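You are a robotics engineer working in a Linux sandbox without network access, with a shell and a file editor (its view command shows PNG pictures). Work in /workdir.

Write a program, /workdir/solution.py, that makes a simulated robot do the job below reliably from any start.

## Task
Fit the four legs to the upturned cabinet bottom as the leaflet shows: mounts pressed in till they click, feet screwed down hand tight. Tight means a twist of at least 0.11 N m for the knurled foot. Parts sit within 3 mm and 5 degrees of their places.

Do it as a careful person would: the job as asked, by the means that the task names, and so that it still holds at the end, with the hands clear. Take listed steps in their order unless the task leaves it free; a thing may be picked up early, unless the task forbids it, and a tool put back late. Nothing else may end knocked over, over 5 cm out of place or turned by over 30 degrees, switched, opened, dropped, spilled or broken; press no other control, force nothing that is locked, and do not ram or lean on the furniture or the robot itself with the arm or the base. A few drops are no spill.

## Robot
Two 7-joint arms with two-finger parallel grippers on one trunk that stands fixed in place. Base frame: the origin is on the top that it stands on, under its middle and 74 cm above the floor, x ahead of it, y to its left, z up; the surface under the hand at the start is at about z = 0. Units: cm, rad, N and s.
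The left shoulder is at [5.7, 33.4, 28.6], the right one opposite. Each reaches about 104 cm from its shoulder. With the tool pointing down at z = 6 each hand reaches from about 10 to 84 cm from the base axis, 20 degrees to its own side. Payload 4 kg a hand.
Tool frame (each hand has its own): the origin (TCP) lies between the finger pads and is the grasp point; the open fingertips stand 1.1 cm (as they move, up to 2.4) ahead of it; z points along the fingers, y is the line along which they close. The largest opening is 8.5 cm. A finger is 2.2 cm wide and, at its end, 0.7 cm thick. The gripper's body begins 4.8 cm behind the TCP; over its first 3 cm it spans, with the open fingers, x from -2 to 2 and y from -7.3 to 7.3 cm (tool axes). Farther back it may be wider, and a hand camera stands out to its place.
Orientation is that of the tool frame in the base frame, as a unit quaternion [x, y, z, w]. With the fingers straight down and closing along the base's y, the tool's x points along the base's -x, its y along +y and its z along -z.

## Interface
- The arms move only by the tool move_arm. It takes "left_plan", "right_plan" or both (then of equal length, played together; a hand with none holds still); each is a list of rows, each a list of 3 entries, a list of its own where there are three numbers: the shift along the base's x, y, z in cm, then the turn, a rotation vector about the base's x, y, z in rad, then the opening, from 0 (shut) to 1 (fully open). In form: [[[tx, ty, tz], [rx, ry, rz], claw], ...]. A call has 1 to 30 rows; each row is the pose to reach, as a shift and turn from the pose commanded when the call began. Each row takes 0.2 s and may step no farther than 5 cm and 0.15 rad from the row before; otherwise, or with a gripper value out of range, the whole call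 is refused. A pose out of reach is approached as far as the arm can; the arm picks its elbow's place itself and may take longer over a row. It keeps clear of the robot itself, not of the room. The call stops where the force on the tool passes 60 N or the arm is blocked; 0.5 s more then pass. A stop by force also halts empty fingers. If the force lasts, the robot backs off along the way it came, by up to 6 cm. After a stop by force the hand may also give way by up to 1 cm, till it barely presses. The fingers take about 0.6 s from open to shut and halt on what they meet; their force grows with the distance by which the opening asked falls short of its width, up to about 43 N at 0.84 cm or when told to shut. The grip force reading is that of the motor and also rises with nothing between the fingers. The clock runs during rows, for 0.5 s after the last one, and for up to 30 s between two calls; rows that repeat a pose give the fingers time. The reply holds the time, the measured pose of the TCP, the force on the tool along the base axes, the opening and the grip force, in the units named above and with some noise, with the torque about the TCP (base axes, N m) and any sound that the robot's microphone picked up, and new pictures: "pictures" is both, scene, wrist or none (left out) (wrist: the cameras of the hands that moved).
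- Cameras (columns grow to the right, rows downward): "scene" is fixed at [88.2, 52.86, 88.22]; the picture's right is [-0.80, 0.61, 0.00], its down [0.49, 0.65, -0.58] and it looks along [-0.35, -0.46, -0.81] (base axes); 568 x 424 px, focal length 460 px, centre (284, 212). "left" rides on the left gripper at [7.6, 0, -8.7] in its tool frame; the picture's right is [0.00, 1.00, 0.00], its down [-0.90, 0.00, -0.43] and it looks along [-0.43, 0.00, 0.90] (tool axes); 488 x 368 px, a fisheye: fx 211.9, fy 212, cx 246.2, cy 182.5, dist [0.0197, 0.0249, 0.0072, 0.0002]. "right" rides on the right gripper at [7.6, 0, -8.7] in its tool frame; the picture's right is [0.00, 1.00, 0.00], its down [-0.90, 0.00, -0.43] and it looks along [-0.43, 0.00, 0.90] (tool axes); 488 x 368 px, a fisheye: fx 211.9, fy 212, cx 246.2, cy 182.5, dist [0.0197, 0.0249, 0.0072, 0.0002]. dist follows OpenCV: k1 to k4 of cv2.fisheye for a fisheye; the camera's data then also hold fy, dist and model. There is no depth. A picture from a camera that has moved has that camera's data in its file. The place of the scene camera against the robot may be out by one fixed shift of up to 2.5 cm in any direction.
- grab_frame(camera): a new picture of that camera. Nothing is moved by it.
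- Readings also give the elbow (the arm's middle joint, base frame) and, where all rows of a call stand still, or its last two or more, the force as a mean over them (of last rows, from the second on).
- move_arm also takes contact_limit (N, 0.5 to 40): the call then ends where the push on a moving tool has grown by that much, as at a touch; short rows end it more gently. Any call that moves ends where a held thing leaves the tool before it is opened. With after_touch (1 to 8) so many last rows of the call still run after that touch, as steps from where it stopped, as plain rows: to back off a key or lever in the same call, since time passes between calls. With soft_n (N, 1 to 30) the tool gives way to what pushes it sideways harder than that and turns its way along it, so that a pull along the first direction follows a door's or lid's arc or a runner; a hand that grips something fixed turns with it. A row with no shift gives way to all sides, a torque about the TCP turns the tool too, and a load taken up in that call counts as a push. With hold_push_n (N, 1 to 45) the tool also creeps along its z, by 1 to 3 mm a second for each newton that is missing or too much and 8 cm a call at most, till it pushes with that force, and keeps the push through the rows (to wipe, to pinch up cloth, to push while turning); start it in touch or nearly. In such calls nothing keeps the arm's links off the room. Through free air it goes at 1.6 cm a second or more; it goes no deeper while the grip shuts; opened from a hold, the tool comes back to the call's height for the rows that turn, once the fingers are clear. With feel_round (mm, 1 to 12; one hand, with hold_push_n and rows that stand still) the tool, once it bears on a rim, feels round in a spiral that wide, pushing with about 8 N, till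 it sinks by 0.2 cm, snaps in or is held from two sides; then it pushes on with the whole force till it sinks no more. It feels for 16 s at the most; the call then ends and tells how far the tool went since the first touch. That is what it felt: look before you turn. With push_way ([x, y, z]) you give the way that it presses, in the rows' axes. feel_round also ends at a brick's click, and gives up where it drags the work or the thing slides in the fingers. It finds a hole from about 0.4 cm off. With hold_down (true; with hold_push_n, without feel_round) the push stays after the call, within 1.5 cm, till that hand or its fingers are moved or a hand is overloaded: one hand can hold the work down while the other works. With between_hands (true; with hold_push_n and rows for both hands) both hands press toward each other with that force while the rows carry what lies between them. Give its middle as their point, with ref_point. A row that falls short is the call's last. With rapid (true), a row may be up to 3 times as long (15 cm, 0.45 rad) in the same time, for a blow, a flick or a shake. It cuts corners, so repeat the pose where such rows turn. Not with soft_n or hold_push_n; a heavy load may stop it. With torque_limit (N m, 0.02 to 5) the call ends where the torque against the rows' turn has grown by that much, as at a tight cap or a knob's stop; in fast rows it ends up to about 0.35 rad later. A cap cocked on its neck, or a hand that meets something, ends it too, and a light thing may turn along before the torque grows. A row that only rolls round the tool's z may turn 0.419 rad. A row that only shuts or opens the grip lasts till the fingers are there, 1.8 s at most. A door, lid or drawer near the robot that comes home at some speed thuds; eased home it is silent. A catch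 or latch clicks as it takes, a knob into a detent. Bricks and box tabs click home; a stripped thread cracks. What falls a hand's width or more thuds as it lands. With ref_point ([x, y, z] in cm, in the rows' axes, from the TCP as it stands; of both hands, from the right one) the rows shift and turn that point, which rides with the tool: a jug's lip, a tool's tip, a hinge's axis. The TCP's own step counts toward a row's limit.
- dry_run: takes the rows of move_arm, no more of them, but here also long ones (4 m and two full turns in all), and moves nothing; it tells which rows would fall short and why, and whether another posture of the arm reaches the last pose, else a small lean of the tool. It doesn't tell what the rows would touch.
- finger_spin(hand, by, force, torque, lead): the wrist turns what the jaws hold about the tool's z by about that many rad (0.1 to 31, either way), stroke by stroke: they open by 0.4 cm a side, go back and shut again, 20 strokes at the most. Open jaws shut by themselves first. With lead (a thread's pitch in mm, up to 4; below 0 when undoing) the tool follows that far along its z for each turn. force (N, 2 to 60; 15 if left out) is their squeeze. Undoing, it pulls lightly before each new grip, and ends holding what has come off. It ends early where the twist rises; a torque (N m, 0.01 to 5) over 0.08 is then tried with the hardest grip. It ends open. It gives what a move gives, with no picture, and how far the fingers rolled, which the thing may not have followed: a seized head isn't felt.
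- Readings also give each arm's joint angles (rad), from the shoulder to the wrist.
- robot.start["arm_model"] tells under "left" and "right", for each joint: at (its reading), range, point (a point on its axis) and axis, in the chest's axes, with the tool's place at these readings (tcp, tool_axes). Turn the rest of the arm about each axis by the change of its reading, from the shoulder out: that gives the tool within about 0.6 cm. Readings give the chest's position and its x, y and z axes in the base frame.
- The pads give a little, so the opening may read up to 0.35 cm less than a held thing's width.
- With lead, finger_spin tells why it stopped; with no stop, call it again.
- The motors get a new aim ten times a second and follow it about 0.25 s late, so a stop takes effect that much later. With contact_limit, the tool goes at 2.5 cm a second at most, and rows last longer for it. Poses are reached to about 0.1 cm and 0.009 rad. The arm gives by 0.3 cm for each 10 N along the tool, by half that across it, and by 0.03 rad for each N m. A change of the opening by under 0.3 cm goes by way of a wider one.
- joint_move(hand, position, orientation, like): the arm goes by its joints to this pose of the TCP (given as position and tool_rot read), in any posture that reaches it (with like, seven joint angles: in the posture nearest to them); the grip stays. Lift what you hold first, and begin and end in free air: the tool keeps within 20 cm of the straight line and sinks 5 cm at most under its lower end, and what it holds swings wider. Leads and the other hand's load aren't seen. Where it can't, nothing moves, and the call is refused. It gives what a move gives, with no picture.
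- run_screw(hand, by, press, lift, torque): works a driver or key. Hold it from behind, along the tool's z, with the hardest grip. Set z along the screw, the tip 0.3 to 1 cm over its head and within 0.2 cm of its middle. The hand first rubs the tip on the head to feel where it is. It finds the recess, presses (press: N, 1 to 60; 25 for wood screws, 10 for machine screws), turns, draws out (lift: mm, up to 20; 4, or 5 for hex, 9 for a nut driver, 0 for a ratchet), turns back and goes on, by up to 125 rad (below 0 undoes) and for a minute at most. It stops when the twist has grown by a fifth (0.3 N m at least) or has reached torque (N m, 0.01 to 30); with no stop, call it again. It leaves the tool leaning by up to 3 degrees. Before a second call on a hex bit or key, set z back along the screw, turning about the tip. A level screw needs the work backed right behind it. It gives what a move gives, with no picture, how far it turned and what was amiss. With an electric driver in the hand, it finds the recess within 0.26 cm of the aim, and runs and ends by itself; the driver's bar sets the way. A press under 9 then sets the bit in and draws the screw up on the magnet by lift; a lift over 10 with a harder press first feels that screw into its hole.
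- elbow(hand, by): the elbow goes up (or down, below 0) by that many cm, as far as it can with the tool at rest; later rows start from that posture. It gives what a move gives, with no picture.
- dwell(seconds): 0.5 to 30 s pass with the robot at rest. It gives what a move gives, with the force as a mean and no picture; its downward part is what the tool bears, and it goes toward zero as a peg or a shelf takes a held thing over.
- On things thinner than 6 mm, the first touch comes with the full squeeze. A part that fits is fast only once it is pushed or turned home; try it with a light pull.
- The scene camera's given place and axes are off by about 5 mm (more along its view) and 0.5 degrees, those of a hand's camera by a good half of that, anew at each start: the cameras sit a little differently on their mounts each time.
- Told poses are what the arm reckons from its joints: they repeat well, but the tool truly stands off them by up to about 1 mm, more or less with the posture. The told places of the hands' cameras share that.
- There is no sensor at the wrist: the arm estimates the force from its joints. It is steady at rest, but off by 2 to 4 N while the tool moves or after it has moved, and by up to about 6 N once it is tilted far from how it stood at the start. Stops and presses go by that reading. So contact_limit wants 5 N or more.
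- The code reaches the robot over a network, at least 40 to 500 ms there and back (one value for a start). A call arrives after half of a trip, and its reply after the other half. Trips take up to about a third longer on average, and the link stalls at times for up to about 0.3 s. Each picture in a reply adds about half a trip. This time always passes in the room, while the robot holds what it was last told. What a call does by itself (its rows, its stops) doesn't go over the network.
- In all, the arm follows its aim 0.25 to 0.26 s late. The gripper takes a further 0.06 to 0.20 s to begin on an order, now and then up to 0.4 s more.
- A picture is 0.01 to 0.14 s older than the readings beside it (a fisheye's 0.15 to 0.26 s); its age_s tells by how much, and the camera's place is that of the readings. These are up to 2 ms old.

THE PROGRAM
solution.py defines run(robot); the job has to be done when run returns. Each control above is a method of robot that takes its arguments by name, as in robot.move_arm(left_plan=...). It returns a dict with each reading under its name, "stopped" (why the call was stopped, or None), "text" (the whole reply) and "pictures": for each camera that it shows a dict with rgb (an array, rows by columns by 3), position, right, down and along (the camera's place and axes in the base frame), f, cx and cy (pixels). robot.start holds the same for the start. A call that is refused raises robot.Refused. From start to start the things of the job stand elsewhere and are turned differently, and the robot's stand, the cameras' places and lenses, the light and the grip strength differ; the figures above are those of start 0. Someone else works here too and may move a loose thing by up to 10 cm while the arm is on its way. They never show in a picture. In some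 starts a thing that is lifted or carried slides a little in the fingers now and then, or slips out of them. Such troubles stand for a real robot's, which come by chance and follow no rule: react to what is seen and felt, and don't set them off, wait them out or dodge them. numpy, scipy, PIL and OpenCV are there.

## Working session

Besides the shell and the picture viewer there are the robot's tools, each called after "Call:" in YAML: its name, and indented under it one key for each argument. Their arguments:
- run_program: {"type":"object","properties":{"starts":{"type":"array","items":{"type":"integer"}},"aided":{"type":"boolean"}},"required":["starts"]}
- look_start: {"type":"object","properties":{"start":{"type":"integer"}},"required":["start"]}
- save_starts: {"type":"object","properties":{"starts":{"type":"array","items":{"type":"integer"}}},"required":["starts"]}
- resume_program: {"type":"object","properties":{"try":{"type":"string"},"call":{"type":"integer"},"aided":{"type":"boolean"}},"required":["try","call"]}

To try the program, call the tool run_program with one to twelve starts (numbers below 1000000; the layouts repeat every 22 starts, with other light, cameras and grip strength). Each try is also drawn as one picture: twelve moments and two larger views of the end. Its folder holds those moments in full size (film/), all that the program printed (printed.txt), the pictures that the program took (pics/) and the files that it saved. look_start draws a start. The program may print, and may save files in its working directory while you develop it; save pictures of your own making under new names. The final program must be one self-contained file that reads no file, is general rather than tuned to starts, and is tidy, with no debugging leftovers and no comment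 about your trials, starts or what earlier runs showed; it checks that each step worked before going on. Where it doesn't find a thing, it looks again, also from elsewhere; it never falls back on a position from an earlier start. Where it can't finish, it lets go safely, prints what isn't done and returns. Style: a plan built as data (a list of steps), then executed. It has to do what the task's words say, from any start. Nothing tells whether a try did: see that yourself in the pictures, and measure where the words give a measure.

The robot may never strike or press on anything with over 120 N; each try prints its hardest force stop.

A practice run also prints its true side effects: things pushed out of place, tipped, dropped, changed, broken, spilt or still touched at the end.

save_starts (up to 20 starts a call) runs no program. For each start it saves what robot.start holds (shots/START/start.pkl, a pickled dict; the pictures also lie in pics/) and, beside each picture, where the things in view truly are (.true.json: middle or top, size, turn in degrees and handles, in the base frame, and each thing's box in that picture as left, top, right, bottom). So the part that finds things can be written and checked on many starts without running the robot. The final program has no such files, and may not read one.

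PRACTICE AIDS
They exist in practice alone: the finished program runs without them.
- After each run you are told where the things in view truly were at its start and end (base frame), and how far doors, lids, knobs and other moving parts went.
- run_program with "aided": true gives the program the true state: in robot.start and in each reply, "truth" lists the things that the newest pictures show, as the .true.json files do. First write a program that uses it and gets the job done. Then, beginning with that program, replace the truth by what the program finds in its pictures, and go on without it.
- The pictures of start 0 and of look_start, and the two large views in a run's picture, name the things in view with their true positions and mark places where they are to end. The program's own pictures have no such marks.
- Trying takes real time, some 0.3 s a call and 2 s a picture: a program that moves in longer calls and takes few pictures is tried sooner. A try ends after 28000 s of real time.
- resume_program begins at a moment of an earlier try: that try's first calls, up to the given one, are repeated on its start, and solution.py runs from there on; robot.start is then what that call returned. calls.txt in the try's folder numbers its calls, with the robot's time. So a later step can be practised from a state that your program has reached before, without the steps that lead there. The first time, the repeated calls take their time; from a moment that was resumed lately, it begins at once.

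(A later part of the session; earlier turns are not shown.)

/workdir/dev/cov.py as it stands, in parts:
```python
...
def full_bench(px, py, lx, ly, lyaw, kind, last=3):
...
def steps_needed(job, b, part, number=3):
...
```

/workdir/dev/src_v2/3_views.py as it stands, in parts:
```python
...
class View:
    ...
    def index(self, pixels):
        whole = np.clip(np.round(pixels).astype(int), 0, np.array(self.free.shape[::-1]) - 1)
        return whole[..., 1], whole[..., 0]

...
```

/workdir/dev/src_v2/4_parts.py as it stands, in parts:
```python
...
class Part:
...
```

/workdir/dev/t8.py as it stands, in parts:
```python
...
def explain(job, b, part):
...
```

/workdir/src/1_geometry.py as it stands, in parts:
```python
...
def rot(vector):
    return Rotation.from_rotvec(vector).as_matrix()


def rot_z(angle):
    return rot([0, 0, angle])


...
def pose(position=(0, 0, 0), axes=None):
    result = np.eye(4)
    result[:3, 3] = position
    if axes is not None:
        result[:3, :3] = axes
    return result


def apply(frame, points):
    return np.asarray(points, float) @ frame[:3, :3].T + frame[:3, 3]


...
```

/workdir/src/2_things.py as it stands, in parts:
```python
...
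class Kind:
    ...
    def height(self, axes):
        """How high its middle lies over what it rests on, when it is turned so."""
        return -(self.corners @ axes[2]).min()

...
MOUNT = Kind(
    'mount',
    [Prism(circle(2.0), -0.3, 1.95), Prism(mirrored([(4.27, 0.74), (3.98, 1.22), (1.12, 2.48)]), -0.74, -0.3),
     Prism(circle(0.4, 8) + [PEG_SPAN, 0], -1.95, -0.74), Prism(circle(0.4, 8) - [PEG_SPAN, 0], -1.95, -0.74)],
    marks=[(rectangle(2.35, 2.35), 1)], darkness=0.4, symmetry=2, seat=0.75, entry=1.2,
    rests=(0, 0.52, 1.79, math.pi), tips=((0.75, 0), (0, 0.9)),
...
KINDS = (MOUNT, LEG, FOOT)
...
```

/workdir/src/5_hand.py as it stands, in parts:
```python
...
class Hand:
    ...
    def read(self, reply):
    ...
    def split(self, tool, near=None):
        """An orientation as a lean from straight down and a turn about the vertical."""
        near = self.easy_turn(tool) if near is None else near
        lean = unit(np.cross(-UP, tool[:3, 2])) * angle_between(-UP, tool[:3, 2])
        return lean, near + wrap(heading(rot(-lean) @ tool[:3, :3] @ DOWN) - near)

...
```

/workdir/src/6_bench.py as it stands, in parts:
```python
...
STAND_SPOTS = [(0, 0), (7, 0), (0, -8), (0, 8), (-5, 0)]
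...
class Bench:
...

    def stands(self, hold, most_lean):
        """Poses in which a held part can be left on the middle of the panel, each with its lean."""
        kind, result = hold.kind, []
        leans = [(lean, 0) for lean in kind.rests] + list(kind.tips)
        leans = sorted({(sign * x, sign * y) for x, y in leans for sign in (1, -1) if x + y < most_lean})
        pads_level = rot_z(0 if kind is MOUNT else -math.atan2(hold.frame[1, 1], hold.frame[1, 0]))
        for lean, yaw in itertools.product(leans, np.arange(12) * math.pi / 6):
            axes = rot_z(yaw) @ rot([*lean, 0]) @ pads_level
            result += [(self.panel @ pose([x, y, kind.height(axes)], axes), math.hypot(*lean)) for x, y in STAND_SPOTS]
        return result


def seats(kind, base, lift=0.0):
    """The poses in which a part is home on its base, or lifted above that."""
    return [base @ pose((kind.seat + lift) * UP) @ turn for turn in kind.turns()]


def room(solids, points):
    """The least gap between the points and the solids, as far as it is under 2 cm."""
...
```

```bash
cd /workdir && cat > dev/t10.py <<'E'
exec(open('/workdir/dev/cov.py').read())
import multiprocessing as mp
BEN = [(53, 3, 21, -2.6, -3), (53, -2, 25, -2, 0), (48, -2, 18.3, -3.5, 4), (53, -7, 22.2, -6.2, 2), (53, 3, 23.1, 5.1, 1)]
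def sample(seed):
    rng = np.random.default_rng(seed)
    kind = KINDS[seed % 3]; ben = BEN[rng.integers(5)]
    job, b = full_bench(*ben, kind)
    solids = b.solids()
    lean = kind.rests[rng.integers(len(kind.rests))]
    while True:
        x, y = rng.uniform(ben[0] - 36, ben[0] + 21), ben[1] + rng.uniform(-44, 44)
        dx, dy = x - ben[0], y - ben[1]
        z = 2.7 if abs(dx) < 13.5 and abs(dy) < 17.2 else 0.9 if -16.5 < dx < 17.5 else 0
        axes = rot_z(rng.uniform(0, 7)) @ rot([lean, 0, 0]) @ rot_z(0 if kind is MOUNT else np.pi / 12)
        part = Part(kind, pose([x, y, z + kind.height(axes) - 0.03], axes), 0.9)
        if room(solids, apply(part.frame, kind.skin)) > -0.06: break
    t = time.time()
    return seed, kind.name, round(np.degrees(lean)), ben, (round(x), round(y)), steps_needed(job, b, part), round(time.time() - t, 1)
with mp.Pool(2) as pool:
    R = pool.map(sample, range(int(sys.argv[1])), 4)
pickle.dump(R, open('/tmp/cov.pkl', 'wb'))
T = collections.defaultdict(list)
for r in R: T[r[1], r[2]].append(r)
for k in sorted(T):
    bad = [r for r in T[k] if r[5][-1][0] not in 'lr']
    print(k, len(T[k]), 'bad', len(bad), 'steps %.1f' % np.mean([len(r[5]) for r in T[k]]), 'max time', max(r[6] for r in T[k]))
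    for r in bad[:12]: print('     ', r[0], r[3][:2], r[4], 'rel', (r[4][0] - r[3][0], r[4][1] - r[3][1]), r[5])
E
OMP_NUM_THREADS=1 OPENBLAS_NUM_THREADS=1 timeout 570 python dev/t10.py 360
```

```text
Traceback (most recent call last):
  File "/workdir/dev/t10.py", line 20, in <module>
    R = pool.map(sample, range(int(sys.argv[1])), 4)
_pickle.PicklingError: Can't pickle <function sample at 0x7f61e4c272e0>: import of module 'x' failed
```

```bash
cd /workdir && sed -i "s/^import multiprocessing as mp/import multiprocessing as mp\n__name__ = '__main__'/" dev/t10.py && OMP_NUM_THREADS=1 OPENBLAS_NUM_THREADS=1 timeout 570 python dev/t10.py 300
```

```text
('foot', 0) 29 bad 0 steps 1.0 max time 2.3
('foot', 60) 30 bad 1 steps 1.5 max time 3.5
      92 (48, -2) (14, 29) rel (-34, 31) ['FAIL']
('foot', 180) 41 bad 0 steps 2.3 max time 30.5
('leg', 0) 23 bad 1 steps 1.0 max time 4.0
      25 (48, -2) (12, -27) rel (-36, -25) ['FAIL']
('leg', 90) 34 bad 1 steps 2.2 max time 4.1
      43 (48, -2) (14, -44) rel (-34, -42) ['FAIL']
('leg', 180) 43 bad 0 steps 3.0 max time 4.7
('mount', 0) 19 bad 0 steps 1.1 max time 0.7
('mount', 30) 23 bad 0 steps 1.2 max time 21.5
('mount', 103) 35 bad 5 steps 1.9 max time 2.8
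      84 (53, -7) (35, -20) rel (-18, -13) ['FAIL']
      180 (53, -2) (55, 3) rel (2, 5) ['l94/4.0', 'FAIL']
      192 (53, 3) (52, -40) rel (-1, -43) ['FAIL']
      240 (53, 3) (18, -20) rel (-35, -23) ['FAIL']
      288 (53, -2) (38, 35) rel (-15, 37) ['l85/4.0', 'FAIL']
('mount', 180) 23 bad 4 steps 2.9 max time 26.4
      51 (53, -2) (59, -9) rel (6, -7) ['FAIL']
      72 (53, 3) (17, -21) rel (-36, -24) ['FAIL']
      183 (53, 3) (68, 20) rel (15, 17) ['l134/5.0', 'l134/5.0', 'l134/5.0', 'l134/5.0', 'l134/5.0', 'LOOP']
      216 (53, 3) (55, 44) rel (2, 41) ['l134/5.0', 'l134/5.0', 'l134/5.0', 'l134/5.0', 'l134/5.0', 'LOOP']
```

```bash
cd /workdir && cat > dev/t11.py <<'E'
src = open('/workdir/dev/t10.py').read().split("    t = time.time()")[0] + "    return job, b, part\n"
exec(open('/workdir/dev/t8.py').read().split("if __name__")[0]); exec(src)
for seed in map(int, sys.argv[1:]):
    job, b, part = sample(seed)
    print(seed, part.frame[:3, 3], part.frame[:3, 2]); b.loose = [part]
    explain(job, b, part)
E
python dev/t11.py 180 192 288 183 | cut -c1-1500
```

```text
180 [55.08  2.69  5.05] [ 0.97 -0.11 -0.22]
right [((75, 4.0, 'up0 lie1 route0'), 4), ((75, 4.0, 'up1 lie1 route0'), 4), ((85, 4.0, 'leave0.2'), 2), ((85, 4.0, 'up0 lie1 route0'), 16), ((85, 4.0, 'up0 lie1 route1'), 8), ((95, 4.0, 'come-9.0'), 6), ((95, 4.0, 'up0 lie1 route1'), 18), ((102, 4.0, 'up0 lie1 route0'), 4), ((102, 4.0, 'up0 lie1 route1'), 8), ((110, 4.0, 'up0 lie1 route1'), 2)]
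left [((75, 4.0, 'come-9.0'), 4), ((85, 4.0, 'come-9.0'), 10), ((85, 4.0, 'leave0.2'), 2), ((85, 4.0, 'up0 lie1 route0'), 15), ((85, 4.0, 'up0 lie1 route1'), 8), ((85, 4.0, 'up1 lie1 route0'), 1), ((95, 4.0, 'up0 lie1 route0'), 6), ((95, 4.0, 'up0 lie1 route1'), 18), ((102, 4.0, 'up0 lie1 route1'), 12), ((110, 4.0, 'up0 lie1 route1'), 2)]
192 [ 51.53 -40.19   3.25] [ 0.6  -0.77 -0.22]
right []
left []
288 [37.77 34.7   3.25] [-0.15 -0.97 -0.22]
right [((45, 4.0, 'up1 lie1 route1'), 7), ((55, 4.0, 'up1 lie1 route1'), 7), ((65, 4.0, 'come0.1'), 1), ((65, 4.0, 'up0 lie1 route1'), 7), ((65, 4.0, 'up1 lie1 route1'), 2), ((75, 4.0, 'up0 lie1 route1'), 14), ((75, 4.0, 'up1 lie1 route1'), 7), ((85, 4.0, 'come-0.4'), 1), ((85, 4.0, 'come0.0'), 1), ((85, 4.0, 'up0 lie1 route1'), 46), ((95, 4.0, 'up0 lie1 route0'), 14), ((95, 4.0, 'up0 lie1 route1'), 4), ((102, 4.0, 'leave-9.0'), 4)]
left [((45, 4.0, 'up1 lie1 route1'), 7), ((55, 4.0, 'up0 lie1 route1'), 1), ((55, 4.0, 'up1 lie1 route1'), 6), ((65, 4.0, 'come0.1'), 1), ((65, 4.0, 'up0 lie1 route1'), 7), ((65, 4.0, 'up1 lie1 route1'), 2), ((75, 4.0, 'up0 lie1 route1'), 7), ((75, 4.0, 'up1 lie1 route1'), 7), ((85, 4.0, 'up0 lie1 route1'), 23), ((85, 4.0, 'up1 lie1 route1'), 1), ((95, 4.0, 'up0 lie1 route1'), 18), ((102, 4.0, 'up0 lie1 route1'), 8), ((110, 4.0, 'up0 lie1 route1'), 2)]
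183 [68.45 19.61  2.82] [ 0. -0. -1.]
right [((135, 4.96, 'up0 lie0 route1'), 2), ((150, 4.96, 'up0 lie0 route1'), 4)]
left [((135, 4.96, 'up0 lie0 route1'), 2), ((150, 4.96, 'up0 lie0 route1'), 4), ((165, 4.96, 'up0 lie0 route0'), 4), ((165, 4.96, 'up0 lie0 route1'), 4), ((180, 4.96, 'up0 lie0 route1'), 4)]
```

```bash
cd /workdir && python - <<'E'
p='src/6_bench.py'; s=open(p).read()
a=s.index("    def stands("); b=s.index("def seats(")
s=s[:a]+'''    def stands(self, hold, most_lean):
        """Poses in which a held part can be left on the middle of the panel, each with a cost.

        The more upright the better; one that lies is best taken up again from the side, where the arms have room."""
        kind, result = hold.kind, []
        leans = [(lean, 0) for lean in kind.rests] + list(kind.tips)
        leans = sorted({(sign * x, sign * y) for x, y in leans for sign in (1, -1) if x + y < most_lean})
        pads_level = rot_z(0 if kind is MOUNT else -math.atan2(hold.frame[1, 1], hold.frame[1, 0]))
        for lean, yaw in itertools.product(leans, np.arange(12) * math.pi / 6):
            axes = rot_z(yaw) @ rot([*lean, 0]) @ pads_level
            cost = math.hypot(*lean)
            if cost > 1:
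                cost += abs(axes[0, 2 if cost < 3 else 0])
            result += [(self.panel @ pose([x, y, kind.height(axes)], axes), cost) for x, y in STAND_SPOTS]
        return result


'''+s[b:]
open(p,'w').write(s)
E
cat > dev/t12.py <<'E'
src = open('/workdir/dev/t10.py').read().split("    t = time.time()")[0] + "    return job, b, part\n"
exec(open('/workdir/dev/t8.py').read().split("if __name__")[0]); exec(src)
for seed in map(int, sys.argv[1:]):
    job, b, part = sample(seed)
    r = steps_needed(job, b, part); print(seed, r)
    if r[-1] in ('FAIL', 'LOOP') and b.loose:
        part = b.loose[0]; print(part.frame); explain(job, b, part)
E
python dev/t12.py 180 288 183 216 51 | cut -c1-900
```

```text
180 ['l94/4.0', 'FAIL']
[[  0.87  -0.43   0.25  53.  ]
 [  0.5    0.75  -0.43 -10.  ]
 [  0.     0.5    0.87   4.59]
 [  0.     0.     0.     1.  ]]
right [((0, 4.0, 'up1 lie1 route1'), 192), ((8, 4.0, 'up1 lie1 route1'), 384), ((16, 4.0, 'up1 lie1 route0'), 42), ((16, 4.0, 'up1 lie1 route1'), 338), ((24, 4.0, 'come-9.0'), 2), ((24, 4.0, 'up1 lie1 route0'), 90), ((24, 4.0, 'up1 lie1 route1'), 234), ((35, 4.0, 'come-9.0'), 23), ((35, 4.0, 'come0.1'), 1), ((35, 4.0, 'up1 lie1 route0'), 21), ((35, 4.0, 'up1 lie1 route1'), 177), ((45, 4.0, 'leave-9.0'), 4), ((45, 4.0, 'up1 lie1 route0'), 18), ((45, 4.0, 'up1 lie1 route1'), 137), ((55, 4.0, 'come-9.0'), 22), ((55, 4.0, 'up1 lie1 route0'), 14), ((55, 4.0, 'up1 lie1 route1'), 89), ((65, 4.0, 'up0 lie1 route0'), 7), ((65, 4.0, 'up0 lie1 route1'), 35), ((65, 4.0, 'up1 lie1 route0'), 7), ((65, 4.0, 'up1 lie1 route1'), 35), ((75, 4.0, 'come-9.0'), 11), ((75, 4.0, 'come0.2'), 1), ((75, 4.0, 'up0 lie1 route1'), 25), ((75, 4.0, 'up1 lie1 route1'), 27), ((85, 4.0, 'up0 lie1 route0'), 1), ((85, 4.0,
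left [((16, 4.0, 'come-9.0'), 30), ((24, 4.0, 'come-9.0'), 28), ((24, 4.0, 'up1 lie1 route0'), 70), ((35, 4.0, 'come-9.0'), 22), ((35, 4.0, 'up1 lie1 route0'), 20), ((35, 4.0, 'up1 lie1 route1'), 84), ((45, 4.0, 'up1 lie1 route0'), 14), ((45, 4.0, 'up1 lie1 route1'), 112), ((55, 4.0, 'come-9.0'), 5), ((55, 4.0, 'up0 lie1 route1'), 16), ((55, 4.0, 'up1 lie1 route1'), 104), ((65, 4.0, 'come-9.0'), 8), ((65, 4.0, 'up0 lie1 route1'), 49), ((65, 4.0, 'up1 lie1 route1'), 49), ((75, 4.0, 'come0.2'), 1), ((75, 4.0, 'up0 lie1 route1'), 29), ((75, 4.0, 'up1 lie1 route0'), 4), ((75, 4.0, 'up1 lie1 route1'), 44), ((85, 4.0, 'up0 lie1 route1'), 30), ((85, 4.0, 'up1 lie1 route1'), 2), ((95, 4.0, 'up0 lie1 route1'), 6)]
288 ['l85/4.0', 'FAIL']
[[  0.87  -0.43   0.25  53.  ]
 [  0.5    0.75  -0.43 -10.  ]
 [  0.     0.5    0.87   4.59]
 [  0.     0.     0.     1.  ]]
right [((0, 4.0, 'up1 lie1 route1'), 192), ((8, 4.0, 'up1 lie1 route1'), 384), ((16, 4.0, 'up1 lie1 route0'), 42), ((16, 4.0, 'up1 lie1 route1'), 338), ((24, 4.0, 'come-9.0'), 2), ((24, 4.0, 'up1 lie1 route0'), 90), ((24, 4.0, 'up1 lie1 route1'), 234), ((35, 4.0, 'come-9.0'), 23), ((35, 4.0, 'come0.1'), 1), ((35, 4.0, 'up1 lie1 route0'), 21), ((35, 4.0, 'up1 lie1 route1'), 177), ((45, 4.0, 'leave-9.0'), 4), ((45, 4.0, 'up1 lie1 route0'), 18), ((45, 4.0, 'up1 lie1 route1'), 137), ((55, 4.0, 'come-9.0'), 22), ((55, 4.0, 'up1 lie1 route0'), 14), ((55, 4.0, 'up1 lie1 route1'), 89), ((65, 4.0, 'up0 lie1 route0'), 7), ((65, 4.0, 'up0 lie1 route1'), 35), ((65, 4.0, 'up1 lie1 route0'), 7), ((65, 4.0, 'up1 lie1 route1'), 35), ((75, 4.0, 'come-9.0'), 11), ((75, 4.0, 'come0.2'), 1), ((75, 4.0, 'up0 lie1 route1'), 25), ((75, 4.0, 'up1 lie1 route1'), 27), ((85, 4.0, 'up0 lie1 route0'), 1), ((85, 4.0,
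left [((16, 4.0, 'come-9.0'), 30), ((24, 4.0, 'come-9.0'), 28), ((24, 4.0, 'up1 lie1 route0'), 70), ((35, 4.0, 'come-9.0'), 22), ((35, 4.0, 'up1 lie1 route0'), 20), ((35, 4.0, 'up1 lie1 route1'), 84), ((45, 4.0, 'up1 lie1 route0'), 14), ((45, 4.0, 'up1 lie1 route1'), 112), ((55, 4.0, 'come-9.0'), 5), ((55, 4.0, 'up0 lie1 route1'), 16), ((55, 4.0, 'up1 lie1 route1'), 104), ((65, 4.0, 'come-9.0'), 8), ((65, 4.0, 'up0 lie1 route1'), 49), ((65, 4.0, 'up1 lie1 route1'), 49), ((75, 4.0, 'come0.2'), 1), ((75, 4.0, 'up0 lie1 route1'), 29), ((75, 4.0, 'up1 lie1 route0'), 4), ((75, 4.0, 'up1 lie1 route1'), 44), ((85, 4.0, 'up0 lie1 route1'), 30), ((85, 4.0, 'up1 lie1 route1'), 2), ((95, 4.0, 'up0 lie1 route1'), 6)]
183 ['l134/5.0', 'l134/5.0', 'l0/4.0']
216 ['l134/5.0', 'l134/5.0', 'l0/4.0']
51 ['FAIL']
[[-0.95 -0.3  -0.   58.76]
 [-0.3   0.95  0.   -8.88]
 [ 0.    0.   -1.    4.62]
 [ 0.    0.    0.    1.  ]]
right []
left []
```

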